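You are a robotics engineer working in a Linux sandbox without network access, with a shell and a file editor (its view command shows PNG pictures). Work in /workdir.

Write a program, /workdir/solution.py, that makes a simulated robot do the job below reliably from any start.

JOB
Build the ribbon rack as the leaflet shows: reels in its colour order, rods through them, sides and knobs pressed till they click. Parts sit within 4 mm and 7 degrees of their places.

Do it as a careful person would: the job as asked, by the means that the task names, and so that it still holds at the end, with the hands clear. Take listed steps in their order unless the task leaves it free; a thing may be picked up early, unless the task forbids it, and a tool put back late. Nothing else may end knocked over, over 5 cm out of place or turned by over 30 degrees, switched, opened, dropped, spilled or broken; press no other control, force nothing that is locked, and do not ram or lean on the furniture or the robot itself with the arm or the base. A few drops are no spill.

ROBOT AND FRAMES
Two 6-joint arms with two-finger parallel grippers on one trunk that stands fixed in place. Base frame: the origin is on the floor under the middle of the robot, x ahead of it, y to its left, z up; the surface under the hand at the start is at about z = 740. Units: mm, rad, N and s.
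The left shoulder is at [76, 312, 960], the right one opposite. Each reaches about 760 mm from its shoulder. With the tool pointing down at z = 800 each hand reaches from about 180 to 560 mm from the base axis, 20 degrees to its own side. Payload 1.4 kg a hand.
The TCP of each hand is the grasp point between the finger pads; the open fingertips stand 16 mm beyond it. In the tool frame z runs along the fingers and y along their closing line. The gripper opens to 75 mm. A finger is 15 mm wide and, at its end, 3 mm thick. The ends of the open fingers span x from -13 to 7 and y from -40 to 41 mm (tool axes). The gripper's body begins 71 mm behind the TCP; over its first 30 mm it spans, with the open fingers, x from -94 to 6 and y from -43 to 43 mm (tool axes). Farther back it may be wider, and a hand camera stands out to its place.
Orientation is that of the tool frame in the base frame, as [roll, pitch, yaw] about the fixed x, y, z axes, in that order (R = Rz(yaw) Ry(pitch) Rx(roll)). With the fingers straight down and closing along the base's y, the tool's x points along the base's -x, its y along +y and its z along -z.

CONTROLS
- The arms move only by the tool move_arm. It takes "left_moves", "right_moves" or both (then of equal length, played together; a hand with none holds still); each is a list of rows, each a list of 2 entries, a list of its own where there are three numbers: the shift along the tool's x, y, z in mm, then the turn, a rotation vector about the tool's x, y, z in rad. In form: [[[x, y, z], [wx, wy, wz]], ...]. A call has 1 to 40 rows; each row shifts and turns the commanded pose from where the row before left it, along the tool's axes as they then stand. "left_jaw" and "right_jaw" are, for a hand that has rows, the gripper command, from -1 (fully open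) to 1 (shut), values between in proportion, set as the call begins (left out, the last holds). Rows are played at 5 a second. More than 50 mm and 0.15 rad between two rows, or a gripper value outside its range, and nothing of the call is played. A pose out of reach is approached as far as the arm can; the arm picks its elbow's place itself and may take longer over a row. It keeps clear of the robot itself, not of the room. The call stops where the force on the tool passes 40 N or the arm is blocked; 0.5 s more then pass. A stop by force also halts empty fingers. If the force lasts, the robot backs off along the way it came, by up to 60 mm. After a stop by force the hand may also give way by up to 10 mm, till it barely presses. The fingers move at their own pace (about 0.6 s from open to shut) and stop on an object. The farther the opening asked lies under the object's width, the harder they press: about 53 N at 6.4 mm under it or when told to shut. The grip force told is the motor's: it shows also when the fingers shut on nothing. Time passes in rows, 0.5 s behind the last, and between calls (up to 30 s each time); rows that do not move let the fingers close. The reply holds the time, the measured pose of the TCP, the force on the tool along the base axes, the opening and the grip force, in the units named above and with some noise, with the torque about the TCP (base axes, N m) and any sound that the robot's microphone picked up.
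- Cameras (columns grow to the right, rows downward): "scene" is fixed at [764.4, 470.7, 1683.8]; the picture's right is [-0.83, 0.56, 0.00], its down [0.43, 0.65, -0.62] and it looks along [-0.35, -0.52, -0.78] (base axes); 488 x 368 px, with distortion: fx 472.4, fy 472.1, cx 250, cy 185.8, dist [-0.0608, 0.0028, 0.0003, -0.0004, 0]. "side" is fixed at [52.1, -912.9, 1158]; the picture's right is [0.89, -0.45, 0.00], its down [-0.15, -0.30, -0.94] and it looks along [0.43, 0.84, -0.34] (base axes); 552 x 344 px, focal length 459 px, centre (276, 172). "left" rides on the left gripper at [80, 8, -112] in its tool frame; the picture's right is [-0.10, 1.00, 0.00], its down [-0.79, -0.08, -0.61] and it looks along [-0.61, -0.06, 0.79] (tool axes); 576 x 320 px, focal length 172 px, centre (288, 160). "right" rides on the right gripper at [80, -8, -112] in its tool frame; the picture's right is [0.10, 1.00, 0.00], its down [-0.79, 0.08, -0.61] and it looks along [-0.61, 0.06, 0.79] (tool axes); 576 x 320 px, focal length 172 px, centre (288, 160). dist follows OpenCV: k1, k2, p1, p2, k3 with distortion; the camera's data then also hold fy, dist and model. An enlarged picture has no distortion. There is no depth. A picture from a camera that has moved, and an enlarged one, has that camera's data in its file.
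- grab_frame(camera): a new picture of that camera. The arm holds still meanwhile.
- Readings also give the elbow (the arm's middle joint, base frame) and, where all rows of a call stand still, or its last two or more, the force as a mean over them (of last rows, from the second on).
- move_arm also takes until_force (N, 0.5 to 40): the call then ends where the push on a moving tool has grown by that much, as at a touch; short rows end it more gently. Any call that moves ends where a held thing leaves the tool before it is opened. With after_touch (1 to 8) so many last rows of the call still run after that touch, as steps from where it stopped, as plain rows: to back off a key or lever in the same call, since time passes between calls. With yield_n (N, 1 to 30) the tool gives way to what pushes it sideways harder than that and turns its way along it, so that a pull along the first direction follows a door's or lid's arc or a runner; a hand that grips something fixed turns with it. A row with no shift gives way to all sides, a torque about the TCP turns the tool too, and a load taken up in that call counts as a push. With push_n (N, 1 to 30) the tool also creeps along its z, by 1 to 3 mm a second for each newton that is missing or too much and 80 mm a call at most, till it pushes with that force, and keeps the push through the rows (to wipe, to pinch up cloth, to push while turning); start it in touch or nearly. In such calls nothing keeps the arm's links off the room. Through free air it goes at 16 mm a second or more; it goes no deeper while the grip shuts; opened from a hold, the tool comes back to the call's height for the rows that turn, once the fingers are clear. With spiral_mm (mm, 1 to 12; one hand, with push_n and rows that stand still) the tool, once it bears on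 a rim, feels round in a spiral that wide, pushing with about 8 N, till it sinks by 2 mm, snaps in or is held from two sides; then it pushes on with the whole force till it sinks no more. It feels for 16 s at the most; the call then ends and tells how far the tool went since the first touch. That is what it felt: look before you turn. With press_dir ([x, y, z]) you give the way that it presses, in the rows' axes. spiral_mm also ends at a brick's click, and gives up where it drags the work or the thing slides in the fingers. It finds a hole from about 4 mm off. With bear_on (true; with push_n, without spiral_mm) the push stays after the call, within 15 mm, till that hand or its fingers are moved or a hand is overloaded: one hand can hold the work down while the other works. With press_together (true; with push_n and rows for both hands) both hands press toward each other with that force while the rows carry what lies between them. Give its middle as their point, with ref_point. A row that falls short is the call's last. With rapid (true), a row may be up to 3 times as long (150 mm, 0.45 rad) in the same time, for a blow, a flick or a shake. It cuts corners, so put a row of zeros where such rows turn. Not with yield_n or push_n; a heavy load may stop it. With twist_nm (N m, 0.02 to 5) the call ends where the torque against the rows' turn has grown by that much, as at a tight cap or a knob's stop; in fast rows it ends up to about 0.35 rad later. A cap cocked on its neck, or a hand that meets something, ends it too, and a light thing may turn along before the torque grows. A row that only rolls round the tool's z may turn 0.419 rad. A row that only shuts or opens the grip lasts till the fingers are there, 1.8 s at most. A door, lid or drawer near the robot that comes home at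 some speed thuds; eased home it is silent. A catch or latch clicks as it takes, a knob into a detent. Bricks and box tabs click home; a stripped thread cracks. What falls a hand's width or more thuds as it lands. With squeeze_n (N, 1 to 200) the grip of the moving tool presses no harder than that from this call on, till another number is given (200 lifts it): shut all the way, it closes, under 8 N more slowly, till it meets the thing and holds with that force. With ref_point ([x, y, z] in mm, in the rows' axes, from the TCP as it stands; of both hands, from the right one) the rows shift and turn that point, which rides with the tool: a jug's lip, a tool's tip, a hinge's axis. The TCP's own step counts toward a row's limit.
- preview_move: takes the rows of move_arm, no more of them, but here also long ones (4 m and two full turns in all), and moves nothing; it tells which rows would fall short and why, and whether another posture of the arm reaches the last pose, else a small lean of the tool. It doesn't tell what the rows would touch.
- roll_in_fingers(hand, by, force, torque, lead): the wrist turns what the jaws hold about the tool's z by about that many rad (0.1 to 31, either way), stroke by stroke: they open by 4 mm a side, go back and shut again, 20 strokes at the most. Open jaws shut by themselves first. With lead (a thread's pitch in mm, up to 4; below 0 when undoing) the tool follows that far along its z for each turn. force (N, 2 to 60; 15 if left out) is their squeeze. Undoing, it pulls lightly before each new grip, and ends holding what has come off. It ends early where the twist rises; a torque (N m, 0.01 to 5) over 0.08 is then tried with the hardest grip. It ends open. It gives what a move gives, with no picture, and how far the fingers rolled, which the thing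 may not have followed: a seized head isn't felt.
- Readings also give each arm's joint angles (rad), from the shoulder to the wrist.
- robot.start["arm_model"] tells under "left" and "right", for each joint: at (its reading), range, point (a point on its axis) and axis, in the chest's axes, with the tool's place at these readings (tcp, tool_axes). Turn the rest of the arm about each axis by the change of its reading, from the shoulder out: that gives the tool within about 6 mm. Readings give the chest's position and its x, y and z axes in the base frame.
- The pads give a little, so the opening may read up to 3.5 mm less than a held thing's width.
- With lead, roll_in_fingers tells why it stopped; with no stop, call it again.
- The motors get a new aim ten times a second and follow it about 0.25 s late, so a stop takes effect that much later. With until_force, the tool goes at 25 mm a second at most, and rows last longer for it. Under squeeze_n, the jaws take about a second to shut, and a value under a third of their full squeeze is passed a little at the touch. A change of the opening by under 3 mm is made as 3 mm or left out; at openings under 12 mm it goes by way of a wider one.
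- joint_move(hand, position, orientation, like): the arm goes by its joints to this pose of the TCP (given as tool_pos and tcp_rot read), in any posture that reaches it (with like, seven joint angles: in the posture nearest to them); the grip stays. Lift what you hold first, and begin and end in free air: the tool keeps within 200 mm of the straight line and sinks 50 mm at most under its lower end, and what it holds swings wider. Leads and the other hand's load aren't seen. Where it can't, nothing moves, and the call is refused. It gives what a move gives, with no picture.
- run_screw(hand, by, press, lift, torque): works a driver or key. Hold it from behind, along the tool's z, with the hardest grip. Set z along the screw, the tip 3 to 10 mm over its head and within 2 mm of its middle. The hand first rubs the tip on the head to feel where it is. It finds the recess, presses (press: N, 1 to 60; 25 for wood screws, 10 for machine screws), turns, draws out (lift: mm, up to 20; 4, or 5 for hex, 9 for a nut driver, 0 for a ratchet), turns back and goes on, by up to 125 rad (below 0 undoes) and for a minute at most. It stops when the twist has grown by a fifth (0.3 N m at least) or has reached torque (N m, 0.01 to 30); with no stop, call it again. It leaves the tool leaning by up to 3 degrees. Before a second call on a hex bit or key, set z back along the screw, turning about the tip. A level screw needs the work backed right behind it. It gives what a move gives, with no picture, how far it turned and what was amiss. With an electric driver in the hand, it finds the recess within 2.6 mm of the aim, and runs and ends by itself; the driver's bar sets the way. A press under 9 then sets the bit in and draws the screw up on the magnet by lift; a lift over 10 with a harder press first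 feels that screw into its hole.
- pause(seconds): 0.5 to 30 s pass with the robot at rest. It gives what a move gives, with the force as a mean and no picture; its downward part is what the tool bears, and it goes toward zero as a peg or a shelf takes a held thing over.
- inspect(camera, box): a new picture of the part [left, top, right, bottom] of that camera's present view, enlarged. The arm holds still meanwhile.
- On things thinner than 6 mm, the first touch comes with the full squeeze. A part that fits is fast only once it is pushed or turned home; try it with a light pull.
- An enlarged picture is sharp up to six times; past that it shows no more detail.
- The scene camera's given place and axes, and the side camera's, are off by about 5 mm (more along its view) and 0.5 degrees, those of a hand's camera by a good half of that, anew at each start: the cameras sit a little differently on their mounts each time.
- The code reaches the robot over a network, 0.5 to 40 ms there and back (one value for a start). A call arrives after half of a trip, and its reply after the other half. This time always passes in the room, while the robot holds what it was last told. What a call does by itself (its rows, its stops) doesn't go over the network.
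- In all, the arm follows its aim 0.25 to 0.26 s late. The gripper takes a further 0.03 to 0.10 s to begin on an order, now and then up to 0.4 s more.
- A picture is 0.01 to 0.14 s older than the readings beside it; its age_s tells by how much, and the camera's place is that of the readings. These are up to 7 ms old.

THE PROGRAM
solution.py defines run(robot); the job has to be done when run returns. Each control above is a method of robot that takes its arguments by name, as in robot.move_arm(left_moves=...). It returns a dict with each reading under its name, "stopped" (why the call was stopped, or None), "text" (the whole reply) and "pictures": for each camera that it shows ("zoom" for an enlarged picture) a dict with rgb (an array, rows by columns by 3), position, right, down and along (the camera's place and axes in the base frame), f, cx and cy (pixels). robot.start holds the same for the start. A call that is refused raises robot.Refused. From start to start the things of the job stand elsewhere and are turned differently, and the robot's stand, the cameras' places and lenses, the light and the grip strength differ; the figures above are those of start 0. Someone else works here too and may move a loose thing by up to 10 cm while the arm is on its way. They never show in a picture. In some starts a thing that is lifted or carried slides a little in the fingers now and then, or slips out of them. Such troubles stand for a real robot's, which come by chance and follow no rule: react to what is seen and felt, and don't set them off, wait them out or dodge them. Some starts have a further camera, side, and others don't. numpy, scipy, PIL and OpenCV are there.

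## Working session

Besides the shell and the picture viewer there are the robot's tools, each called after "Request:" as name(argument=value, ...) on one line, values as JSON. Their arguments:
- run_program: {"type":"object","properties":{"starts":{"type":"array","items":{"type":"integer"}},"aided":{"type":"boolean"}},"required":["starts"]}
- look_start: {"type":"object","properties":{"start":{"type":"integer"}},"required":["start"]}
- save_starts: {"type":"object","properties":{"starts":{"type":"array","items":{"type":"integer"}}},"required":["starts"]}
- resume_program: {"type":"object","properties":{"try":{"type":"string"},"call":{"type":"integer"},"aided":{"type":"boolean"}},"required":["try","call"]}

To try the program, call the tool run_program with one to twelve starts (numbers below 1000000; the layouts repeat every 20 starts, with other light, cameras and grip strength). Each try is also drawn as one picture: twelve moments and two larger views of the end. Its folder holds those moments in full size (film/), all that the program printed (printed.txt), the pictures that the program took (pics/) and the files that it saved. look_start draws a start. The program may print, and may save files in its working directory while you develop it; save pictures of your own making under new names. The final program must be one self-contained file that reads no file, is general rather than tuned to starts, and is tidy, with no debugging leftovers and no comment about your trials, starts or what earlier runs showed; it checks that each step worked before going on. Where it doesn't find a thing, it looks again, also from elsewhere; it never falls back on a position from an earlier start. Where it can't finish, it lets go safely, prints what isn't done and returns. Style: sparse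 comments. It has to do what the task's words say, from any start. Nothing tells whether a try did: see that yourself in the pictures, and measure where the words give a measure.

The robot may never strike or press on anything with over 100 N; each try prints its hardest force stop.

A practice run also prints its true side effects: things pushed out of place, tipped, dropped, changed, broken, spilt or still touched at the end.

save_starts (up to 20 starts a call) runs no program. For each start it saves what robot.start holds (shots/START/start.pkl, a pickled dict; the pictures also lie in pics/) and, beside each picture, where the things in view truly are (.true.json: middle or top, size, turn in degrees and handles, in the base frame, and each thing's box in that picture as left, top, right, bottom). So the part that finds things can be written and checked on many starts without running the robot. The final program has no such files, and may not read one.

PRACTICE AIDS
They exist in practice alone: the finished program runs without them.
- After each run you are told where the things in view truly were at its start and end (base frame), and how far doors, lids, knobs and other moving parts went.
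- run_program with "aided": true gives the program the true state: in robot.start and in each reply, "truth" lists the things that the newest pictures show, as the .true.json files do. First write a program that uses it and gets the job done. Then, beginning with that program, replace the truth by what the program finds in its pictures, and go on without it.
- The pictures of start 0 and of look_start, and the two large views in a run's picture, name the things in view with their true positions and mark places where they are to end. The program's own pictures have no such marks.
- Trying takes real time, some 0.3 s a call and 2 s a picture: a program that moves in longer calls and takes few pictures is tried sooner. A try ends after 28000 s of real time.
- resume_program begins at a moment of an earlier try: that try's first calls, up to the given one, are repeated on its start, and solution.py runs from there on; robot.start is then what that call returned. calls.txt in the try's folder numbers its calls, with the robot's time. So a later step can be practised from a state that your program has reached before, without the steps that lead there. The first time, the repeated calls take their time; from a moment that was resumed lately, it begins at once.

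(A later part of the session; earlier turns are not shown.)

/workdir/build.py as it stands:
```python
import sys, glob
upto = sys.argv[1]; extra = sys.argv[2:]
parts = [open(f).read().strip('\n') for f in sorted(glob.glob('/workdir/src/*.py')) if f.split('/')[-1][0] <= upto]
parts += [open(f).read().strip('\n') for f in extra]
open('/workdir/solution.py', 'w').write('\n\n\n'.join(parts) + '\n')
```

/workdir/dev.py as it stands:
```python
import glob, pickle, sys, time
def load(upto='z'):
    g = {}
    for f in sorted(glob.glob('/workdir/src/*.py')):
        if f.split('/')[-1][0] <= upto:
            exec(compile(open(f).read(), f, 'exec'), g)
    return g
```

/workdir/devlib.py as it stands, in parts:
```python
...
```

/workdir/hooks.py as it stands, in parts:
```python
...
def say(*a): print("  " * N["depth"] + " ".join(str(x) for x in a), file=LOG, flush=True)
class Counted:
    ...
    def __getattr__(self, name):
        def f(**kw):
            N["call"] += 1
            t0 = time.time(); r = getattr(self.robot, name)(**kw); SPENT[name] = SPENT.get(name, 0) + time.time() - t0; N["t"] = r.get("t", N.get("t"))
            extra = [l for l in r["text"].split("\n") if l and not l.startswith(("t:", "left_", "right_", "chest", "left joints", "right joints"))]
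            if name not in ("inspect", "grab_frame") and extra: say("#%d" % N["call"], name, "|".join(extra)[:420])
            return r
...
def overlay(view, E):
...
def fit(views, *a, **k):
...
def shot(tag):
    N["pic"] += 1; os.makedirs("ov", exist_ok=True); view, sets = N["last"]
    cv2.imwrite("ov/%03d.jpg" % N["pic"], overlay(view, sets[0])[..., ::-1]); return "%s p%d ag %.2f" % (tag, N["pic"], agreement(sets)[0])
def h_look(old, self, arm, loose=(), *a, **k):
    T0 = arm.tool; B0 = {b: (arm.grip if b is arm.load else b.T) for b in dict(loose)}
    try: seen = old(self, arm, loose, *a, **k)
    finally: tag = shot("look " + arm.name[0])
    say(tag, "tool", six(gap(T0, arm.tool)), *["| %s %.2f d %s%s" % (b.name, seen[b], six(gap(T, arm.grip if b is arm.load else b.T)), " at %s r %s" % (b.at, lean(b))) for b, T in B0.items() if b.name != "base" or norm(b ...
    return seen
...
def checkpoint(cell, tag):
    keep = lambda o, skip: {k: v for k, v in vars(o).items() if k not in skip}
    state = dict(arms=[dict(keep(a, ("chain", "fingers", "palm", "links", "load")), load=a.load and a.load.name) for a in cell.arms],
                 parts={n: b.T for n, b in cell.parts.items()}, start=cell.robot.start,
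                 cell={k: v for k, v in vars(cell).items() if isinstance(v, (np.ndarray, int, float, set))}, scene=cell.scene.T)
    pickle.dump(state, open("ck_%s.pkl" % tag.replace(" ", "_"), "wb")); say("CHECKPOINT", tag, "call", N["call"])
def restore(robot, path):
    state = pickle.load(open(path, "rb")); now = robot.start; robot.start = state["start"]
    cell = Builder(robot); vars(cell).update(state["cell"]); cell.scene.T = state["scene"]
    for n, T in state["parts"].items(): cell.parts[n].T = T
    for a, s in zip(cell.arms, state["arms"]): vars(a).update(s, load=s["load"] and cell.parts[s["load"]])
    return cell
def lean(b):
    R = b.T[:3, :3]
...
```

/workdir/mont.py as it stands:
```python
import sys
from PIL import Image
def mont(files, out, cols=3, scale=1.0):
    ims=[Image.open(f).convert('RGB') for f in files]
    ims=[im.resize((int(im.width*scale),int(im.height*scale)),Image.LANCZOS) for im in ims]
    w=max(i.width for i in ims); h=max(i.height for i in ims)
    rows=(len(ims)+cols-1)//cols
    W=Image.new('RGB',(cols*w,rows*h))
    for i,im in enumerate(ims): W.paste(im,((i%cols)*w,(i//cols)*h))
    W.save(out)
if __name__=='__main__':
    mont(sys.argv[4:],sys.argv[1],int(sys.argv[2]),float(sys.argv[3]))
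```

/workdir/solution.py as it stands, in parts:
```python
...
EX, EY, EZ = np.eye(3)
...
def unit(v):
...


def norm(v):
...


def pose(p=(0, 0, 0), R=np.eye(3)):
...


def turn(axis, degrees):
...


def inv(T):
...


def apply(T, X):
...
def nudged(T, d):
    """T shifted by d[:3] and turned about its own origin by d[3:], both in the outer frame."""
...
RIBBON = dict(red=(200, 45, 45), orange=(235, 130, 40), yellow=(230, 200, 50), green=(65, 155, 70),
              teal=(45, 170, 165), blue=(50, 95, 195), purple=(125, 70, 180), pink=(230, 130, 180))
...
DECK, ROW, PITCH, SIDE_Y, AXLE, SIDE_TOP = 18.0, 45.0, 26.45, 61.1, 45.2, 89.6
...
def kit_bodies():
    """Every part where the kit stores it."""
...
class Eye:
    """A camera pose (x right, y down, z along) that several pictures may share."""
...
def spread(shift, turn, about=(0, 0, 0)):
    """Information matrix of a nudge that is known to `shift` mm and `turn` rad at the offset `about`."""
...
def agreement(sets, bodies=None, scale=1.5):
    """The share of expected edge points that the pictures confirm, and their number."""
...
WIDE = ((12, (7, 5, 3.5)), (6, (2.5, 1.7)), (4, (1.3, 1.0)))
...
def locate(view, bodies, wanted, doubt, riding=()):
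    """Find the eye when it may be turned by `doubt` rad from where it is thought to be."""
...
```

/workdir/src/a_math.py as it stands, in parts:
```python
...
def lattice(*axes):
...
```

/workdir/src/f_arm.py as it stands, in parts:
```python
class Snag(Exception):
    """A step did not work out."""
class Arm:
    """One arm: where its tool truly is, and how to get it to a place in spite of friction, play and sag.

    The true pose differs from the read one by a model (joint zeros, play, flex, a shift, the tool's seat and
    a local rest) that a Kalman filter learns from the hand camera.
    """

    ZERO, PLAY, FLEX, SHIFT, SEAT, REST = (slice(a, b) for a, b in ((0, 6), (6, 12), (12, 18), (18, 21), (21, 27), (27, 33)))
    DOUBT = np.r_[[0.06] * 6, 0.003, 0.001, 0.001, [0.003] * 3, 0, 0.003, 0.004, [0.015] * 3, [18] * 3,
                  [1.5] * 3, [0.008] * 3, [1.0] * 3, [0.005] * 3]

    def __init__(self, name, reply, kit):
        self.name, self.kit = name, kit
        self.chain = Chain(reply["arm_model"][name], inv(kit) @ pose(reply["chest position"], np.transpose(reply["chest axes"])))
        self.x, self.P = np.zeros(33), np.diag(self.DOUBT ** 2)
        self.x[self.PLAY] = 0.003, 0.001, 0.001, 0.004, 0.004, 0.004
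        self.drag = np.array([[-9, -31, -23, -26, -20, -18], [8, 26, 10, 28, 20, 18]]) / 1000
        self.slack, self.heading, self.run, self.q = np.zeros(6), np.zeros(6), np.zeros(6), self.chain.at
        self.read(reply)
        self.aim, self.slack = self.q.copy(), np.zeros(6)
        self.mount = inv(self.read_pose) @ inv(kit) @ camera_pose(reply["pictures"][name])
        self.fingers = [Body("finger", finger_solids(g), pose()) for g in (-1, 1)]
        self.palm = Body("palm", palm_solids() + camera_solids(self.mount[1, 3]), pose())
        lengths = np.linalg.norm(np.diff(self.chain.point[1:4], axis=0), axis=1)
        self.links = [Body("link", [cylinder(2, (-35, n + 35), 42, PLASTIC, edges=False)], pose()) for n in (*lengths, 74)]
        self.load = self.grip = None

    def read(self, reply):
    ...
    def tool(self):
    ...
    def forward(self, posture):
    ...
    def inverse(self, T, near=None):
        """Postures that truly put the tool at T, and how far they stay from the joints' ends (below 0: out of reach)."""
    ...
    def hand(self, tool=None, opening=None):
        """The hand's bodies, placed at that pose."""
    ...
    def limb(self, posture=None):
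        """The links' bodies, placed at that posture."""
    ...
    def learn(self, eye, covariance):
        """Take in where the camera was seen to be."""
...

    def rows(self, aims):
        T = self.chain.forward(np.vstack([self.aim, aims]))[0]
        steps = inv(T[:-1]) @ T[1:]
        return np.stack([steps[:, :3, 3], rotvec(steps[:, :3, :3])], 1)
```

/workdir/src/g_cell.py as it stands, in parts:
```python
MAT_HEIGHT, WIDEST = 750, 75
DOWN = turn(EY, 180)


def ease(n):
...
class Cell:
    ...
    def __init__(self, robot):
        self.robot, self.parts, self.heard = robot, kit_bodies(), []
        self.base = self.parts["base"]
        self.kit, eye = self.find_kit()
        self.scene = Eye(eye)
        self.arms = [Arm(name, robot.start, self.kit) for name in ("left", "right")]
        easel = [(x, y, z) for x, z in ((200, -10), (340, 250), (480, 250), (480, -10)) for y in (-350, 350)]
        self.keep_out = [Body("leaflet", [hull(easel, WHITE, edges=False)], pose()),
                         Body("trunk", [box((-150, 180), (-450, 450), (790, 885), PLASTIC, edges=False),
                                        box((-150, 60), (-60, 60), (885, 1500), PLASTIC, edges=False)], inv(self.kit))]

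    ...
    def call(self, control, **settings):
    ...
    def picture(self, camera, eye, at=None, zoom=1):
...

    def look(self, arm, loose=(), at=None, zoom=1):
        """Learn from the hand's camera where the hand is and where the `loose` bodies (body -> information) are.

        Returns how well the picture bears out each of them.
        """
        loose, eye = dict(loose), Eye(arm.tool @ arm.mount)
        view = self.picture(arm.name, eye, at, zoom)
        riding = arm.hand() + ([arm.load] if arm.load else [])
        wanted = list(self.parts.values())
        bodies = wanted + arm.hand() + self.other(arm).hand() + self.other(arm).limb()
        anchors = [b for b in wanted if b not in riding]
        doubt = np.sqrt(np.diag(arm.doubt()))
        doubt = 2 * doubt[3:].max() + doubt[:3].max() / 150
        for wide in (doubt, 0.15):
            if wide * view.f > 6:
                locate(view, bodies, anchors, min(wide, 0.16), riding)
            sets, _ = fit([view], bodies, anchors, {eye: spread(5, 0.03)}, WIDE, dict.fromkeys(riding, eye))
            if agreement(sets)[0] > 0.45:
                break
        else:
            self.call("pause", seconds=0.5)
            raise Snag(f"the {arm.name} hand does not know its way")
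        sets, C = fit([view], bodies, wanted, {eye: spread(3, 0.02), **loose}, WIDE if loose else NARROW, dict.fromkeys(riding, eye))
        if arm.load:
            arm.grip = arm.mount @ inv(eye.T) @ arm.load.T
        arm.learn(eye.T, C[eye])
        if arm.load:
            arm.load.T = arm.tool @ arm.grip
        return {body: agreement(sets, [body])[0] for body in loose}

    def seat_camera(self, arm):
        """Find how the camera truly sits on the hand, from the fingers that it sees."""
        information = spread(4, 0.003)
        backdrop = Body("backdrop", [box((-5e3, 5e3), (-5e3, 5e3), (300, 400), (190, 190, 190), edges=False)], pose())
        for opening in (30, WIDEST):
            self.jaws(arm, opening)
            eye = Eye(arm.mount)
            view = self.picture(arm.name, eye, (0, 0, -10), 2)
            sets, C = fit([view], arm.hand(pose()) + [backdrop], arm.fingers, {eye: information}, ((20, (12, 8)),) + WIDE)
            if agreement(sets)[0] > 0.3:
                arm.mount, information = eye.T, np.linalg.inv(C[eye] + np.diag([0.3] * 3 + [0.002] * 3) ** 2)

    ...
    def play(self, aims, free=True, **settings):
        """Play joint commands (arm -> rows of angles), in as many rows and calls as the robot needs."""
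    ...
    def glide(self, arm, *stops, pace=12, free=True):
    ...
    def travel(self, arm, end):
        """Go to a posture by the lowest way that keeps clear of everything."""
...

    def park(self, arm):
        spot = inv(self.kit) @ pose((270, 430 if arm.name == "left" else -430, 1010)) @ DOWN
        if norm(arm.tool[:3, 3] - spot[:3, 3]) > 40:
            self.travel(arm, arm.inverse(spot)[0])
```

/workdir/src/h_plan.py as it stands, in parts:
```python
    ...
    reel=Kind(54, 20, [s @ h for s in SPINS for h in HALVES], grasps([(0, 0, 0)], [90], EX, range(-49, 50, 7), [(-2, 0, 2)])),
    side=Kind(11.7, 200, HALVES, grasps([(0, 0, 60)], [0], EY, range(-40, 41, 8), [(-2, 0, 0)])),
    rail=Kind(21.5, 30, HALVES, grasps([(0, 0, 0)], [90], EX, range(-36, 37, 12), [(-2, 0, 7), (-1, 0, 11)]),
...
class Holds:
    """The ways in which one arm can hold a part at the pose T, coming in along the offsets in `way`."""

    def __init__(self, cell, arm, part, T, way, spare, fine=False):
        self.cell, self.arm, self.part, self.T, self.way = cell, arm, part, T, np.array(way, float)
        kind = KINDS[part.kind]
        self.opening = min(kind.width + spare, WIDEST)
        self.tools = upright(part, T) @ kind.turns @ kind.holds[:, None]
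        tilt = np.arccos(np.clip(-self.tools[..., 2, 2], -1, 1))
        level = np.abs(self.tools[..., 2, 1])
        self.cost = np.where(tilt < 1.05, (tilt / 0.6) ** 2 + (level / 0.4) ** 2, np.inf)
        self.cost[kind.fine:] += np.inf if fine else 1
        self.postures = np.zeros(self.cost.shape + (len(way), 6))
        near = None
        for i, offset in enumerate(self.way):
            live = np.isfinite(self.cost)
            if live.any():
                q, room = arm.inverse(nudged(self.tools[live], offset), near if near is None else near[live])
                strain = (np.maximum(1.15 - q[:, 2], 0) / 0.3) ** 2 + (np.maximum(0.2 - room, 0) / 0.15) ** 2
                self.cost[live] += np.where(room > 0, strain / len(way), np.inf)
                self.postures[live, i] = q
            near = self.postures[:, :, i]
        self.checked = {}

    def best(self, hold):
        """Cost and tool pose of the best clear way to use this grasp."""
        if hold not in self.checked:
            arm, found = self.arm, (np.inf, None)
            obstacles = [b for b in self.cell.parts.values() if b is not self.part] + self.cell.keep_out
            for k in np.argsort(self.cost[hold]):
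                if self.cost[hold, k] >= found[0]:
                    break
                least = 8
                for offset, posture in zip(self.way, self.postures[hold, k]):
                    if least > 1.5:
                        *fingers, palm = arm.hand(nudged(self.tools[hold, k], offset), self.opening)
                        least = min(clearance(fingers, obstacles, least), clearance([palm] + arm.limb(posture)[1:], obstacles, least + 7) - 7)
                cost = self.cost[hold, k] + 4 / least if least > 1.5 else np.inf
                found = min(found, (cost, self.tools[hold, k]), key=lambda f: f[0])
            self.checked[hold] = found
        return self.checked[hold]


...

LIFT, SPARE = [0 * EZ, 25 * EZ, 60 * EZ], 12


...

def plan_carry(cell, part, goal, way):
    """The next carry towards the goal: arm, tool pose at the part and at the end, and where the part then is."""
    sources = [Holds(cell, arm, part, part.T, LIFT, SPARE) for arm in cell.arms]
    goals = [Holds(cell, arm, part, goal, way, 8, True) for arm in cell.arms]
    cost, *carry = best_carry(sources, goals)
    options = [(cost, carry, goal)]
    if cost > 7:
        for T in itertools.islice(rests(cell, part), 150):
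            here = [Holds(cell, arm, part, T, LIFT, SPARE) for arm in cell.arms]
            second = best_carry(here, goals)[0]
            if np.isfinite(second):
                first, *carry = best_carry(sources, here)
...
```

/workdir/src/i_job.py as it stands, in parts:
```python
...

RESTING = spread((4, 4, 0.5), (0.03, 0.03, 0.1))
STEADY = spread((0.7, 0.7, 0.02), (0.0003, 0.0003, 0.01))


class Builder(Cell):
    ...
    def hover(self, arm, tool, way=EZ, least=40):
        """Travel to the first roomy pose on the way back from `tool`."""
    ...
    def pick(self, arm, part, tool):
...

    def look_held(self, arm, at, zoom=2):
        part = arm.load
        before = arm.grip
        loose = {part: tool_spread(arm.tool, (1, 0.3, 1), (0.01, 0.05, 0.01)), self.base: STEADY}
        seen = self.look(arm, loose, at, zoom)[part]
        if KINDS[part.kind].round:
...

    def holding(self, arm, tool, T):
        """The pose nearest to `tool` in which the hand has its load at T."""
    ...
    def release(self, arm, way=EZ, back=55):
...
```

View /workdir/v/a.png

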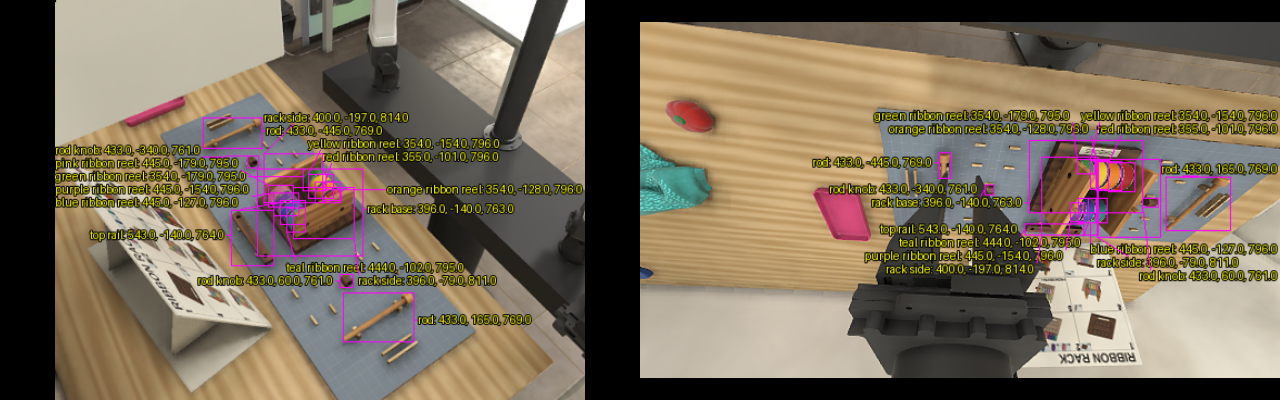

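```bash
cd /workdir && python3 - <<'E'
p='src/g_cell.py'; s=open(p).read()
a=s.index("    def look(self, arm"); b=s.index("    def seat_camera")
s=s[:a]+'''    def scenery(self):
        return list(self.parts.values()) + [b for arm in self.arms for b in arm.hand() + arm.limb()[:2]]

    def view_from(self, arm, at=None, zoom=1):
        """A picture from the hand, with the camera's true place found from the things that it shows."""
        eye = Eye(arm.tool @ arm.mount)
        view, bodies = self.picture(arm.name, eye, at, zoom), self.scenery()
        riding = arm.hand() + ([arm.load] if arm.load else [])
        anchors = [b for b in self.parts.values() if all(b is not a.load for a in self.arms)]
        doubt = np.sqrt(np.diag(arm.doubt()))
        for wide in (2 * doubt[3:].max() + doubt[:3].max() / 150, 0.15):
            if wide * view.f > 6:
                locate(view, bodies, anchors, min(wide, 0.16), riding)
            sets, _ = fit([view], bodies, anchors, {eye: spread(5, 0.03)}, WIDE, dict.fromkeys(riding, eye))
            if agreement(sets)[0] > 0.4:
                return view
        self.call("pause", seconds=0.5)
        raise Snag(f"the {arm.name} hand does not know its way")

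    def look(self, arm, loose=(), at=None, zoom=1, both=False):
        """Learn from the hand's camera, or from both, where the hands and the `loose` bodies (body -> information) are.

        Returns how well the pictures bear out each of these bodies.
        """
        loose, views = dict(loose), {arm: self.view_from(arm, at, zoom)}
        if both:
            other = self.other(arm)
            views[other] = self.view_from(other, at, np.clip(norm(apply(other.tool, other.mount[:3, 3]) - at) / 100, 1, 6))
        riding = {b: self.base for b in self.built}
        for a, view in views.items():
            riding.update(dict.fromkeys(a.fingers + [a.palm] + ([a.load] if a.load else []), view.eye))
        wanted = [self.parts["mat"], self.base, *loose]
        bodies = list(self.parts.values()) + [b for a in self.arms for b in a.fingers + [a.palm] + a.links[:2]]
        free = {**{v.eye: spread(3, 0.02) for v in views.values()}, self.base: STEADY, **loose}
        sets, C = fit(list(views.values()), bodies, wanted, free, WIDE, riding)
        for a, view in views.items():
            if a.load:
                a.grip = a.mount @ inv(view.eye.T) @ a.load.T
            a.learn(view.eye.T, C[view.eye])
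            if a.load:
                a.load.T = a.tool @ a.grip
        return {body: agreement(sets, [body])[0] for body in loose}

'''+s[b:]
s=s.replace("self.robot, self.parts, self.heard = robot, kit_bodies(), []","self.robot, self.parts, self.built = robot, kit_bodies(), []")
s=s.replace('''DOWN = turn(EY, 180)
''','''DOWN = turn(EY, 180)
STEADY = spread((1, 1, 0.02), (0.0003, 0.0003, 0.012))
''')
a=s.index("    def park(")
s=s[:a]+'''    def park(self, arm):
        """Take the arm out of the way, with its camera on the rack."""
        out = 1 if arm.name == "left" else -1
        spot = apply(inv(self.kit), (270, out * 430, 1010))
        if norm(arm.tool[:3, 3] - spot) > 40:
            tools = pose(spot, self.kit[:3, :3].T) @ turn(EX, -out * np.arange(10, 50, 5)) @ turn(EZ, -out * 25) @ DOWN
            sight = (inv(tools @ arm.mount) @ np.r_[self.base.at + 60 * EZ, 1])[:, :3]
            self.travel(arm, arm.inverse(tools[(np.abs(unit(sight)[:, 0]) < 0.55).argmax()])[0])
'''
open(p,'w').write(s)

p='src/f_arm.py'; s=open(p).read()
s=s.replace('''    def rows(self, aims):''','''    def brace(self, force, point):
        """What must be added to the joints' commands for the hand to push with that force at that point."""
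        T, J, _ = self.forward(self.posture)
        return np.r_[force, np.cross(point - T[:3, 3], force)] @ J / self.STIFFNESS

    def rows(self, aims):''')
s=s.replace('''    def __init__(self, name, reply, kit):''','''    STIFFNESS = np.array([40, 40, 40, 10, 10, 10]) * 1e3

    def __init__(self, name, reply, kit):''').replace("[0.005] * 3]\n\n    STIFF","[0.005] * 3]\n    STIFF")
open(p,'w').write(s)

p='src/h_plan.py'; s=open(p).read()
s=s.replace('''    """The ways in which one arm can hold a part at the pose T, coming in along the offsets in `way`."""

    def __init__(self, cell, arm, part, T, way, spare, fine=False):
        self.cell, self.arm, self.part, self.T, self.way = cell, arm, part, T, np.array(way, float)
''','''    """The ways in which one arm can hold a part at the first of the poses `stops` and take it through the others."""

    def __init__(self, cell, arm, part, stops, spare, fine=False):
        T, way = stops[0], np.array(stops) @ inv(stops[0])
        self.cell, self.arm, self.part, self.way = cell, arm, part, way
''')
s=s.replace("arm.inverse(nudged(self.tools[live], offset),","arm.inverse(offset @ self.tools[live],").replace("arm.hand(nudged(self.tools[hold, k], offset), self.opening)","arm.hand(offset @ self.tools[hold, k], self.opening)")
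s=s.replace("LIFT, SPARE = [0 * EZ, 25 * EZ, 60 * EZ], 12\n",'''SPARE = 12


def lifted(T):
    return nudged(T, np.outer((0, 25, 60), EZ))
''')
s=s.replace("def plan_carry(cell, part, goal, way):","def plan_carry(cell, part, stops):").replace("part.T, LIFT, SPARE","lifted(part.T), SPARE").replace("goal, way, 8, True","stops, 8, True").replace("(cost, carry, goal)","(cost, carry, None)").replace("T, LIFT, SPARE","lifted(T), SPARE")
open(p,'w').write(s)

p='src/i_job.py'; s=open(p).read()
s=s.replace("STEADY = spread((0.7, 0.7, 0.02), (0.0003, 0.0003, 0.01))\n","").replace("RESTING = spread((4, 4, 0.5), (0.03, 0.03, 0.1))","RESTING = spread((4, 4, 0.2), (0.01, 0.005, 0.1))")
s=s.replace("def look_held(self, arm, at, zoom=2):","def look_held(self, arm, at, zoom=2, both=False):").replace(", self.base: STEADY}\n        seen = self.look(arm, loose, at, zoom)[part]","}\n        seen = self.look(arm, loose, at, zoom, both)[part]")
open(p,'w').write(s)

p='hooks.py'; s=open(p).read()
s=s.replace('''    cv2.imwrite("ov/%03d.jpg" % N["pic"], overlay(view, sets[0])[..., ::-1]); return''','''    for E, k in zip(sets, ("", "b", "c")): cv2.imwrite("ov/%03d%s.jpg" % (N["pic"], k), overlay(E.view, E)[..., ::-1])
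    return''')
s=s.replace("B0 = {b: (arm.grip if b is arm.load else b.T) for b in dict(loose)}","B0 = {b: (arm.grip if b is arm.load else b.T) for b in [*dict(loose), self.base]}").replace("seen[b], six","seen.get(b, 0), six")
s=s.replace('start=cell.robot.start,','start=cell.robot.start, built=[b.name for b in cell.built],').replace('''    return cell
''','''    cell.built = [cell.parts[n] for n in state.get("built", RIBBON)]
    return cell
''')
s=s.replace('''            extra = [l''','''            N["reply"] = r
            extra = [l''')
open(p,'w').write(s)
E
cat > x8.py <<'E'
def side_pose(out, share, x, y, z):
    slot = pose((-40.6 + x, out * (54.8 + y), DECK + z))
    return slot @ turn(EY, -7 * share) @ turn(EX, out * 4.5 * share) @ pose((40, out * 5.85, 12.3))
def torques(arm):
    r = N["reply"]; J = arm.chain.forward(arm.q)[1]
    tau = -np.r_[r[arm.name + "_wrist_force"], np.array(r[arm.name + "_moment"]) * 1e3] @ J
    say("   aim-q", (arm.aim - arm.q) * 1e3, "tau", tau / 100, "K", tau / (arm.aim - arm.q) / 1e3)
def run(robot):
    c = restore(Counted(robot), "/workdir/runs/013_start0/ck_reels.pkl"); t0 = time.time(); N["call"] = 210
    try:
        for n, g in (("left side", 1), ("right side", -1)):
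            part, place = c.parts[n], pose((0, g * SIDE_Y, DECK))
            arm, A, B, T = plan_carry(c, part, [c.base.T @ T for T in (place, side_pose(g, 1, 4, 3, 3), side_pose(g, 0, 0, 4, 50))])
            o = c.other(arm); c.glide(o, nudged(o.tool, 50 * EZ), pace=30)
            c.park(o); c.look(o); c.pick(arm, part, A)
            say("tool z", B[:3, 2], "q", arm.inverse(B)[0] * 10)
            goal = lambda *a: c.holding(arm, B, c.base.T @ side_pose(g, *a))
            see = lambda: (c.look_held(arm, c.base.T[:3, 3] + (0, g * 61, 55), 1, True), say("corner", apply(inv(c.base.T) @ part.T @ (np.eye(4) if part.T[0, 0] > 0 else turn(EZ, 180)), [(-40, -g * 5.85, -12.3), (40, -g * 5.85, -12.3)]).ravel() - (-40.6, g * 54.8, DECK, 40.6, g * 54.8, DECK)))
            c.hover(arm, goal(0, 0, 5, 0), least=40)
            see()
            c.glide(arm, goal(1, 5, 4, 10), pace=8)
            see()
            checkpoint(c, n + " over")
            c.glide(arm, goal(1, 5, 3.5, 3), pace=3); see()
            c.glide(arm, goal(1, 5, -1.8, 3), pace=2, free=False); see()
            c.glide(arm, goal(1, 5, -1.3, -5), pace=2, free=False); see()
            c.glide(arm, goal(1, -1.5, 0, -5), pace=2, free=False); see()
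            c.glide(arm, goal(0, -1, 0.3, -5), pace=3, free=False); see()
            c.glide(arm, goal(0, 0.6, 0.45, -12.3), pace=3, free=False); see()
            checkpoint(c, n + " in")
            rest = arm.aim
            for F in (6, 12, 18, 24, 30):
                aim = rest + arm.brace(-F * EZ, arm.tool[:3, 3])
                r = c.play({arm: np.linspace(arm.aim, aim, 4)[1:]}, False)
                say("F", F, arm.force, "at", part.at, lean(part)); torques(arm)
                if "click" in r["text"]: break
            see()
            c.play({arm: np.linspace(arm.aim, arm.q, 4)[1:]}, False); see()
            c.release(arm); part.T = c.base.T @ place; c.built.append(part)
        for a in c.arms: c.park(a)
        checkpoint(c, "sides")
    except Exception: traceback.print_exc(); say(traceback.format_exc())
    print("took", round(time.time() - t0), {k: round(v) for k, v in SPENT.items()}, N["t"], N["call"])
E
python3 build.py i hooks.py x8.py && python3 -c "import ast;ast.parse(open('/workdir/solution.py').read())"
```

```text
(no output)
```

Request:
resume_program(try="013_start0", call=210, aided=true)

```text
start 0: the program crashed; ended at 380 s after 0 calls; force stops 0; side effects: none; picture: runs/015_start0/film.png
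truly, at the start (base frame, mm): rod middle [433.0, 165.0, 769.0], turned -90.0 degrees; rod middle [433.0, -445.0, 769.0], turned -90.0 degrees; red ribbon reel middle [513.0, -305.0, 777.0], turned 180.0 degrees; orange ribbon reel middle [353.0, 25.0, 777.0], turned 180.0 degrees; yellow ribbon reel middle [513.0, 95.0, 777.0], turned 180.0 degrees; green ribbon reel middle [353.0, -375.0, 777.0], turned 180.0 degrees; teal ribbon reel middle [513.0, 25.0, 777.0], turned 180.0 degrees; blue ribbon reel middle [513.0, -375.0, 777.0], turned 180.0 degrees; purple ribbon reel middle [353.0, -305.0, 777.0], turned 180.0 degrees; pink ribbon reel middle [353.0, 95.0, 777.0], turned 180.0 degrees; top rail middle [543.0, -140.0, 764.0], turned -90.0 degrees; rack side middle [433.0, 235.0, 798.0], turned -90.0 degrees; rod knob middle [433.0, 60.0, 761.0], turned 0.0 degrees; rack side middle [433.0, -515.0, 798.0], turned -90.0 degrees; rod knob middle [433.0, -340.0, 761.0], turned 0.0 degrees; rack base middle [394.0, -140.0, 763.0], turned -90.0 degrees
truly, at the end (base frame, mm): rod middle [433.0, 165.0, 769.0], turned -90.0 degrees; rod middle [433.0, -445.0, 769.0], turned -90.0 degrees; red ribbon reel middle [352.0, -100.0, 796.0], turned -2.0 degrees; orange ribbon reel middle [353.0, -128.0, 796.0], turned -180.0 degrees; yellow ribbon reel middle [352.0, -154.0, 795.0], turned 180.0 degrees; green ribbon reel middle [353.0, -179.0, 796.0], turned 0.0 degrees; teal ribbon reel middle [442.0, -102.0, 795.0], turned -180.0 degrees; blue ribbon reel middle [444.0, -127.0, 796.0], turned 0.0 degrees; purple ribbon reel middle [444.0, -154.0, 796.0], turned 0.0 degrees; pink ribbon reel middle [444.0, -179.0, 796.0], turned -180.0 degrees; top rail middle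 [543.0, -140.0, 764.0], turned -90.0 degrees; rack side middle [433.0, 235.0, 798.0], turned -90.0 degrees; rod knob middle [433.0, 60.0, 761.0], turned 0.0 degrees; rack side middle [433.0, -515.0, 798.0], turned -90.0 degrees; rod knob middle [433.0, -340.0, 761.0], turned 0.0 degrees; rack base middle [394.0, -140.0, 763.0], turned -90.0 degrees
Traceback (most recent call last):
  File "solution.py", line 1412, in run
    o = c.other(arm); c.glide(o, nudged(o.tool, 50 * EZ), pace=30)
                      ~~~~~~~^^^^^^^^^^^^^^^^^^^^^^^^^^^^^^^^^^^^^
  File "solution.py", line 1346, in <lambda>
    old = getattr(cls, name); setattr(cls, name, lambda self, *a, **k: fn(old, self, *a, **k))
                                                                       ~~^^^^^^^^^^^^^^^^^^^^
  File "solution.py", line 1362, in f
    c = N["call"]; r = old(self, arm, goal, *a, **k); goal = a[-1] if a and name == "glide" else goal
                       ~~~^^^^^^^^^^^^^^^^^^^^^^^^^^
  File "solution.py", line 966, in glide
    self.play({arm: arm.aims(self.line(arm, stops, pace))}, free)
                             ~~~~~~~~~^^^^^^^^^^^^^^^^^^
  File "solution.py", line 962, in line
    raise Snag(f"the {arm.name} hand cannot get there")
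<run_path>.Snag: the right hand cannot get there
Traceback (most recent call last):
  File "solution.py", line 1441, in run
    print("took", round(time.time() - t0), {k: round(v) for k, v in SPENT.items()}, N["t"], N["call"])
                                                                                    ~^^^^^
KeyError: 't'
```

```bash
cd /workdir && cut -c1-250 runs/015_start0/log.txt
```

```text
Traceback (most recent call last):
  File "solution.py", line 1412, in run
    o = c.other(arm); c.glide(o, nudged(o.tool, 50 * EZ), pace=30)
                      ~~~~~~~^^^^^^^^^^^^^^^^^^^^^^^^^^^^^^^^^^^^^
  File "solution.py", line 1346, in <lambda>
    old = getattr(cls, name); setattr(cls, name, lambda self, *a, **k: fn(old, self, *a, **k))
                                                                       ~~^^^^^^^^^^^^^^^^^^^^
  File "solution.py", line 1362, in f
    c = N["call"]; r = old(self, arm, goal, *a, **k); goal = a[-1] if a and name == "glide" else goal
                       ~~~^^^^^^^^^^^^^^^^^^^^^^^^^^
  File "solution.py", line 966, in glide
    self.play({arm: arm.aims(self.line(arm, stops, pace))}, free)
                             ~~~~~~~~~^^^^^^^^^^^^^^^^^^
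  File "solution.py", line 962, in line
    raise Snag(f"the {arm.name} hand cannot get there")
<run_path>.Snag: the right hand cannot get there
```

```bash
cd /workdir && python3 - <<'E'
p='src/g_cell.py'; s=open(p).read()
a=s.index("        if norm(arm.tool[:3, 3] - spot) > 40:")
s=s[:a]+'''        tools = pose(spot, self.kit[:3, :3].T) @ turn(EX, -out * np.arange(10, 50, 5)) @ turn(EZ, -out * 25) @ DOWN
        sight = (inv(tools @ arm.mount) @ np.r_[self.base.at + 60 * EZ, 1])[:, :3]
        posture = arm.inverse(tools[(np.abs(unit(sight)[:, 0]) < 0.55).argmax()])[0]
        if np.abs(posture - arm.posture).max() > 0.15:
            self.travel(arm, posture)
'''
s=s.replace("(270, out * 430, 1010)","(270, out * 420, 990)")
open(p,'w').write(s)
E
sed -i 's/; c.glide(o, nudged(o.tool, 50 \* EZ), pace=30)//; s/N\["t"\]/N.get("t")/' x8.py
cat > t16.py <<'E'
from devlib import *
import pickle
class R: pass
np.set_printoptions(suppress=True, precision=2, linewidth=200)
for st in (0, 2, 17, 18, 7):
    r = R(); r.start = pickle.load(open(f'shots/{st}/start.pkl', 'rb'))
    c = Builder(r)
    def tr(arm, p):
        T = arm.forward(p)[0]; s = apply(inv(T @ arm.mount), c.base.at + 60 * EZ)
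        print(st, arm.name, p, arm.inverse(T)[1], 'px', s[:2] / s[2] * 172, s[2], T[:3, 2])
    c.travel = tr
    for a in c.arms: c.park(a)
E
python3 t16.py; python3 build.py i hooks.py x8.py
```

```text
0 left [-0.48  0.06  1.72  1.44  1.42 -0.92] 0.035741713232108785 px [-113.61   37.58] 587.5518591889956 [-0.   -0.17 -0.98]
0 right [-0.48  0.06  1.72  1.44  1.42 -0.92] 0.03603551131102517 px [52.09 16.36] 457.08255019633566 [ 0.    0.17 -0.98]
2 left [-0.61  0.19  1.61  1.54  1.22 -1.09] -0.05999708112020258 px [-112.77   -3.27] 640.5990311092935 [ 0.05 -0.39 -0.92]
2 right [-0.48  0.06  1.72  1.44  1.42 -0.92] 0.0346900186623012 px [54.43 -4.7 ] 392.26790580532503 [-0.    0.17 -0.98]
17 left [-0.48  0.06  1.72  1.44  1.42 -0.92] 0.03466373733212863 px [-89.17  52.44] 644.7380583492853 [-0.   -0.17 -0.98]
17 right [-0.48  0.06  1.72  1.44  1.42 -0.92] 0.03487183130120669 px [28.42 37.26] 513.8332972835998 [ 0.    0.17 -0.98]
18 left [-0.48  0.06  1.72  1.44  1.42 -0.92] 0.03447944358530469 px [-94.53  28.8 ] 543.9149311961629 [-0.   -0.17 -0.98]
18 right [-0.48  0.06  1.72  1.44  1.42 -0.92] 0.03483255765398302 px [77.58 22.78] 505.94380739205377 [ 0.    0.17 -0.98]
7 left [-0.53  0.1   1.69  1.49  1.35 -0.98] -0.012769115359606065 px [-107.25   15.46] 557.0726298352691 [ 0.   -0.26 -0.97]
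7 right [-0.48  0.06  1.72  1.44  1.42 -0.92] 0.03534065354449184 px [80.55 12.04] 449.489187624336 [-0.    0.17 -0.98]
```

```bash
cd /workdir && python3 - <<'E'
p='src/g_cell.py'; s=open(p).read()
a=s.index("        tools = pose(spot, self.kit[:3, :3].T) @ turn(EX, -out")
s=s[:a]+'''        pitch, roll, yaw = lattice(range(10, 41, 10), range(0, 41, 10), range(0, 61, 15)).T
        tools = pose(spot, self.kit[:3, :3].T) @ turn(EY, -pitch) @ turn(EX, -out * roll) @ turn(EZ, -out * yaw) @ DOWN
        sight = unit((inv(tools @ arm.mount) @ np.r_[self.base.at + 60 * EZ, 1])[:, :3])
        postures, room = arm.inverse(tools)
        aside = np.maximum(np.abs(sight[:, 0]) - 0.5, 0) + np.maximum(sight[:, 1] + 0.15, 0)
        posture = postures[np.argmin(1000 * (aside + np.maximum(0.1 - room, 0)) + np.hypot(pitch, roll) + yaw / 3)]
        if np.abs(posture - arm.posture).max() > 0.3:
            self.travel(arm, posture)
'''
open(p,'w').write(s)
E
python3 t16.py; python3 build.py i hooks.py x8.py
```

```text
0 left [-0.92 -0.08  1.96  1.36  0.73 -1.42] 0.12066378810912087 px [-106.13  -58.86] 586.6105352816764 [ 0.56 -0.5  -0.66]
0 right [-0.65 -0.15  1.92  1.2   1.22 -0.65] 0.27777247412873646 px [ 98.9  -41.76] 392.0851855532946 [ 0.34  0.17 -0.93]
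2 left [-0.92 -0.13  2.    1.37  0.73 -1.68] 0.11013968015097292 px [-109.18  -31.8 ] 634.8070197461478 [ 0.56 -0.5  -0.66]
17 left [-0.93 -0.04  1.94  1.35  0.73 -1.17] 0.12724459442270303 px [-93.87 -71.12] 618.9620714834485 [ 0.55 -0.5  -0.66]
17 right [-0.73 -0.27  2.04  1.08  1.1  -0.71] 0.3910506064132669 px [ 76.5  -34.54] 469.93137251276323 [ 0.49  0.17 -0.85]
18 left [-0.93 -0.04  1.94  1.35  0.73 -1.17] 0.12630499785786303 px [-103.97  -93.51] 477.166897586744 [ 0.55 -0.5  -0.66]
18 right [-0.73 -0.03  1.83  1.33  1.08 -0.79] 0.150517991590784 px [104.46 -54.36] 451.45051291683836 [ 0.32  0.34 -0.88]
7 left [-0.92 -0.13  2.    1.37  0.73 -1.68] 0.11085060825314269 px [-94.99 -38.56] 568.9035786385865 [ 0.56 -0.5  -0.66]
7 right [-0.73 -0.03  1.83  1.32  1.08 -0.79] 0.15110588594410818 px [105.64 -64.8 ] 391.92558346742686 [ 0.32  0.34 -0.88]
```

Request:
resume_program(try="013_start0", call=210, aided=true)

```text
start 0: the program ran to its end; ended at 401 s after 14 calls; force stops 0; side effects: none; picture: runs/016_start0/film.png
truly, at the start (base frame, mm): rod middle [433.0, 165.0, 769.0], turned -90.0 degrees; rod middle [433.0, -445.0, 769.0], turned -90.0 degrees; red ribbon reel middle [513.0, -305.0, 777.0], turned 180.0 degrees; orange ribbon reel middle [353.0, 25.0, 777.0], turned 180.0 degrees; yellow ribbon reel middle [513.0, 95.0, 777.0], turned 180.0 degrees; green ribbon reel middle [353.0, -375.0, 777.0], turned 180.0 degrees; teal ribbon reel middle [513.0, 25.0, 777.0], turned 180.0 degrees; blue ribbon reel middle [513.0, -375.0, 777.0], turned 180.0 degrees; purple ribbon reel middle [353.0, -305.0, 777.0], turned 180.0 degrees; pink ribbon reel middle [353.0, 95.0, 777.0], turned 180.0 degrees; top rail middle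 [543.0, -140.0, 764.0], turned -90.0 degrees; rack side middle [433.0, 235.0, 798.0], turned -90.0 degrees; rod knob middle [433.0, 60.0, 761.0], turned 0.0 degrees; rack side middle [433.0, -515.0, 798.0], turned -90.0 degrees; rod knob middle [433.0, -340.0, 761.0], turned 0.0 degrees; rack base middle [394.0, -140.0, 763.0], turned -90.0 degrees
truly, at the end (base frame, mm): rod middle [438.0, 165.0, 769.0], turned -90.0 degrees; rod middle [433.0, -445.0, 769.0], turned -90.0 degrees; red ribbon reel middle [352.0, -100.0, 796.0], turned -2.0 degrees; orange ribbon reel middle [353.0, -128.0, 796.0], turned 180.0 degrees; yellow ribbon reel middle [352.0, -154.0, 795.0], turned 180.0 degrees; green ribbon reel middle [353.0, -179.0, 796.0], turned 0.0 degrees; teal ribbon reel middle [442.0, -102.0, 795.0], turned -180.0 degrees; blue ribbon reel middle [444.0, -127.0, 796.0], turned 0.0 degrees; purple ribbon reel middle [444.0, -154.0, 796.0], turned 0.0 degrees; pink ribbon reel middle [444.0, -179.0, 796.0], turned -180.0 degrees; top rail middle [543.0, -140.0, 764.0], turned -90.0 degrees; rack side middle [462.0, 144.0, 772.0], turned 90.0 degrees; rod knob middle [433.0, 60.0, 761.0], turned 0.0 degrees; rack side middle [433.0, -515.0, 798.0], turned -90.0 degrees; rod knob middle [433.0, -340.0, 761.0], turned 0.0 degrees; rack base middle [395.0, -140.0, 763.0], turned -90.0 degrees
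Traceback (most recent call last):
  File "solution.py", line 1421, in run
    c.hover(arm, goal(0, 0, 5, 0), least=40)
    ~~~~~~~^^^^^^^^^^^^^^^^^^^^^^^^^^^^^^^^^
  File "solution.py", line 1239, in hover
    self.travel(arm, max(options, key=lambda o: o[:2])[2])
    ~~~~~~~~~~~^^^^^^^^^^^^^^^^^^^^^^^^^^^^^^^^^^^^^^^^^^^
  File "solution.py", line 1040, in travel
    self.play({arm: arm.aims(best[1])})
    ~~~~~~~~~^^^^^^^^^^^^^^^^^^^^^^^^^^
  File "solution.py", line 937, in play
    raise Snag("a move was cut short: " + str(reply["stopped"] or "out of reach"))
<run_path>.Snag: a move was cut short: stopped in row 7 (left hand): the held thing left the tool; the commanded pose is now the measured one
took 37 {'move_arm': 34, 'grab_frame': 1, 'inspect': 1, 'joint_move': 1} 400.6 224
```

```bash
cd /workdir && sed 's/ d \[[^]]*\] \[[^]]*\]//g' runs/016_start0/log.txt | cut -c1-220
```

```text
look r p1 ag 0.83 tool [ 0.2 -1.8  0.8] [ 1.1 -0.3 -0.1] | base 0.00 at [-1.2  0.4 -0.0] r [ 0.0 -0.0  0.4]
#212 pick left left side
  jaws l (23.7,) 24.0
  look l p2 ag 0.73 tool [-1.6 -0.4  0.3] [-0.2 -0.1 -0.1] | left side 0.55 at [ 34.3 375.2  12.5] r [-0.0 -0.0 -0.3] | base 0.00 at [-0.8  0.4 -0.0] r [ 0.0 -0.0  0.2]
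  glide x1 miss [1.4 0.3 1.8] [ 0.1 -0.4 -0.2] F [1.6 0.4 4.3]
  look l p3 ag 0.69 tool [ 0.5 -0.2 -0.2] [-0.1  0.1 -0.4] | left side 0.41 at [ 34.9 375.7  12.5] r [-0.0 -0.0 -0.7]
  settle x0 miss [ 1.4 -0.4  1.6] [ 0.1 -0.3 -0.1] F [1.6 0.4 4.3]
  glide x1 miss [ 1.1 -0.2  1.2] [-0.2 -0.2  0.3] F [-0.2 -1.3  4.4]
  settle x0 miss [ 1.1 -0.2  2.2] [-0.2 -0.2  0.3] F [-0.2 -1.3  4.4]
  jaws l (0, 200) 11.3
  jaws l (0, 200) 11.3
  look l p4 ag 0.65 tool [-0.4 -0.1  0.7] [-0.2  0.1 -0.0] | left side 0.49 at [ 34.9 375.3  12.5] r [-0.1 -0.0 -0.6]
  glide x1 miss [-5.0  0.8 -5.8] [0.2 1.6 0.0] F [-1.0 -0.7 -6.6]
tool z [ 0.4  0.0 -0.9] q [ 8.9  9.1 11.2  8.7 19.2  8.2]
#223 move_arm stopped in row 7 (left hand): the held thing left the tool; the commanded pose is now the measured one
Traceback (most recent call last):
  File "solution.py", line 1421, in run
    c.hover(arm, goal(0, 0, 5, 0), least=40)
    ~~~~~~~^^^^^^^^^^^^^^^^^^^^^^^^^^^^^^^^^
  File "solution.py", line 1239, in hover
    self.travel(arm, max(options, key=lambda o: o[:2])[2])
    ~~~~~~~~~~~^^^^^^^^^^^^^^^^^^^^^^^^^^^^^^^^^^^^^^^^^^^
  File "solution.py", line 1040, in travel
    self.play({arm: arm.aims(best[1])})
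    ~~~~~~~~~^^^^^^^^^^^^^^^^^^^^^^^^^^
  File "solution.py", line 937, in play
    raise Snag("a move was cut short: " + str(reply["stopped"] or "out of reach"))
<run_path>.Snag: a move was cut short: stopped in row 7 (left hand): the held thing left the tool; the commanded pose is now the measured one
```

```bash
cd /workdir && ls runs/016_start0/film runs/016_start0/pics; tail -6 runs/016_start0/calls.txt; cat runs/016_start0/printed.txt | head -5; python3 mont.py v/a.png 2 1.3 runs/016_start0/film/1[01]_*.png runs/016_start0/pics/*_left.png
```

```text
runs/016_start0/film:
00_374s.png
01_374s.png
02_374s.png
03_395s.png
04_395s.png
05_395s.png
06_395s.png
07_395s.png
08_395s.png
09_401s.png
10_401s.png
11_401s.png

runs/016_start0/pics:
248_right.json
248_right.png
251_left.json
251_left.png
253_zoom.json
253_zoom.png
258_zoom.json
258_zoom.png
219 393.8 s move_arm
220 395.0 s move_arm
221 395.0 s inspect
222 397.2 s move_arm
223 399.9 s move_arm
224 400.6 s joint_move
Traceback (most recent call last):
  File "solution.py", line 1421, in run
    c.hover(arm, goal(0, 0, 5, 0), least=40)
    ~~~~~~~^^^^^^^^^^^^^^^^^^^^^^^^^^^^^^^^^
  File "solution.py", line 1239, in hover
```

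View /workdir/runs/016_start0/film.png

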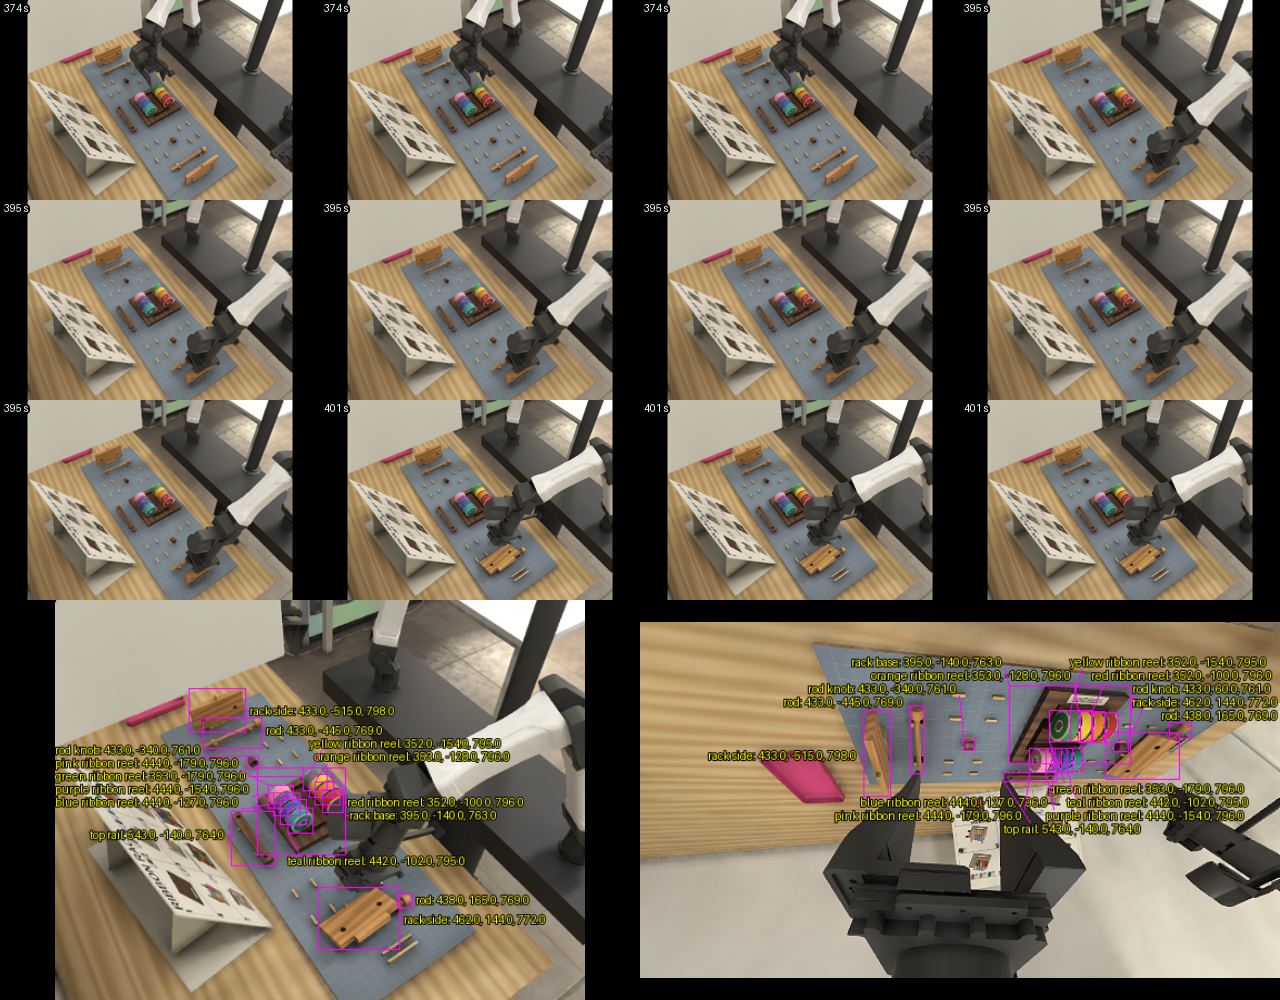

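```bash
cd /workdir
sed -i 's/grasps(\[(0, 0, 60)\], \[0\]/grasps([(0, 0, 54)], [0]/' src/h_plan.py; python3 build.py i hooks.py x8.py
```

```text
(no output)
```

Request:
resume_program(try="013_start0", call=210, aided=true)

```text
start 0: the program ran to its end; ended at 425 s after 40 calls; force stops 0; side effects: rr side0 is still touched; picture: runs/017_start0/film.png
truly, at the start (base frame, mm): rod middle [433.0, 165.0, 769.0], turned -90.0 degrees; rod middle [433.0, -445.0, 769.0], turned -90.0 degrees; red ribbon reel middle [513.0, -305.0, 777.0], turned 180.0 degrees; orange ribbon reel middle [353.0, 25.0, 777.0], turned 180.0 degrees; yellow ribbon reel middle [513.0, 95.0, 777.0], turned 180.0 degrees; green ribbon reel middle [353.0, -375.0, 777.0], turned 180.0 degrees; teal ribbon reel middle [513.0, 25.0, 777.0], turned 180.0 degrees; blue ribbon reel middle [513.0, -375.0, 777.0], turned 180.0 degrees; purple ribbon reel middle [353.0, -305.0, 777.0], turned 180.0 degrees; pink ribbon reel middle [353.0, 95.0, 777.0], turned 180.0 degrees; top rail middle [543.0, -140.0, 764.0], turned -90.0 degrees; rack side middle [433.0, 235.0, 798.0], turned -90.0 degrees; rod knob middle [433.0, 60.0, 761.0], turned 0.0 degrees; rack side middle [433.0, -515.0, 798.0], turned -90.0 degrees; rod knob middle [433.0, -340.0, 761.0], turned 0.0 degrees; rack base middle [394.0, -140.0, 763.0], turned -90.0 degrees
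truly, at the end (base frame, mm): rod middle [433.0, 165.0, 769.0], turned -90.0 degrees; rod middle [433.0, -445.0, 769.0], turned -90.0 degrees; red ribbon reel middle [354.0, -100.0, 795.0], turned -1.0 degrees; orange ribbon reel middle [353.0, -128.0, 796.0], turned 177.0 degrees; yellow ribbon reel middle [353.0, -154.0, 795.0], turned 180.0 degrees; green ribbon reel middle [353.0, -179.0, 796.0], turned 4.0 degrees; teal ribbon reel middle [442.0, -102.0, 795.0], turned -180.0 degrees; blue ribbon reel middle [444.0, -127.0, 796.0], turned 2.0 degrees; purple ribbon reel middle [444.0, -154.0, 796.0], turned 0.0 degrees; pink ribbon reel middle [444.0, -179.0, 796.0], turned 180.0 degrees; top rail middle [543.0, -140.0, 764.0], turned -90.0 degrees; rack side middle [398.0, -79.0, 803.0], turned -90.0 degrees; rod knob middle [433.0, 60.0, 761.0], turned 0.0 degrees; rack side middle [433.0, -515.0, 798.0], turned -90.0 degrees; rod knob middle [433.0, -340.0, 761.0], turned 0.0 degrees; rack base middle [395.0, -140.0, 763.0], turned -90.0 degrees
Traceback (most recent call last):
  File "solution.py", line 1436, in run
    r = c.play({arm: np.linspace(arm.aim, aim, 4)[1:]}, False)
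  File "solution.py", line 937, in play
    raise Snag("a move was cut short: " + str(reply["stopped"] or "out of reach"))
<run_path>.Snag: a move was cut short: stopped in row 3 (left hand): the arm was blocked; the commanded pose is now the measured one
took 153 {'move_arm': 128, 'grab_frame': 4, 'inspect': 11, 'joint_move': 4} 425.0 250
```

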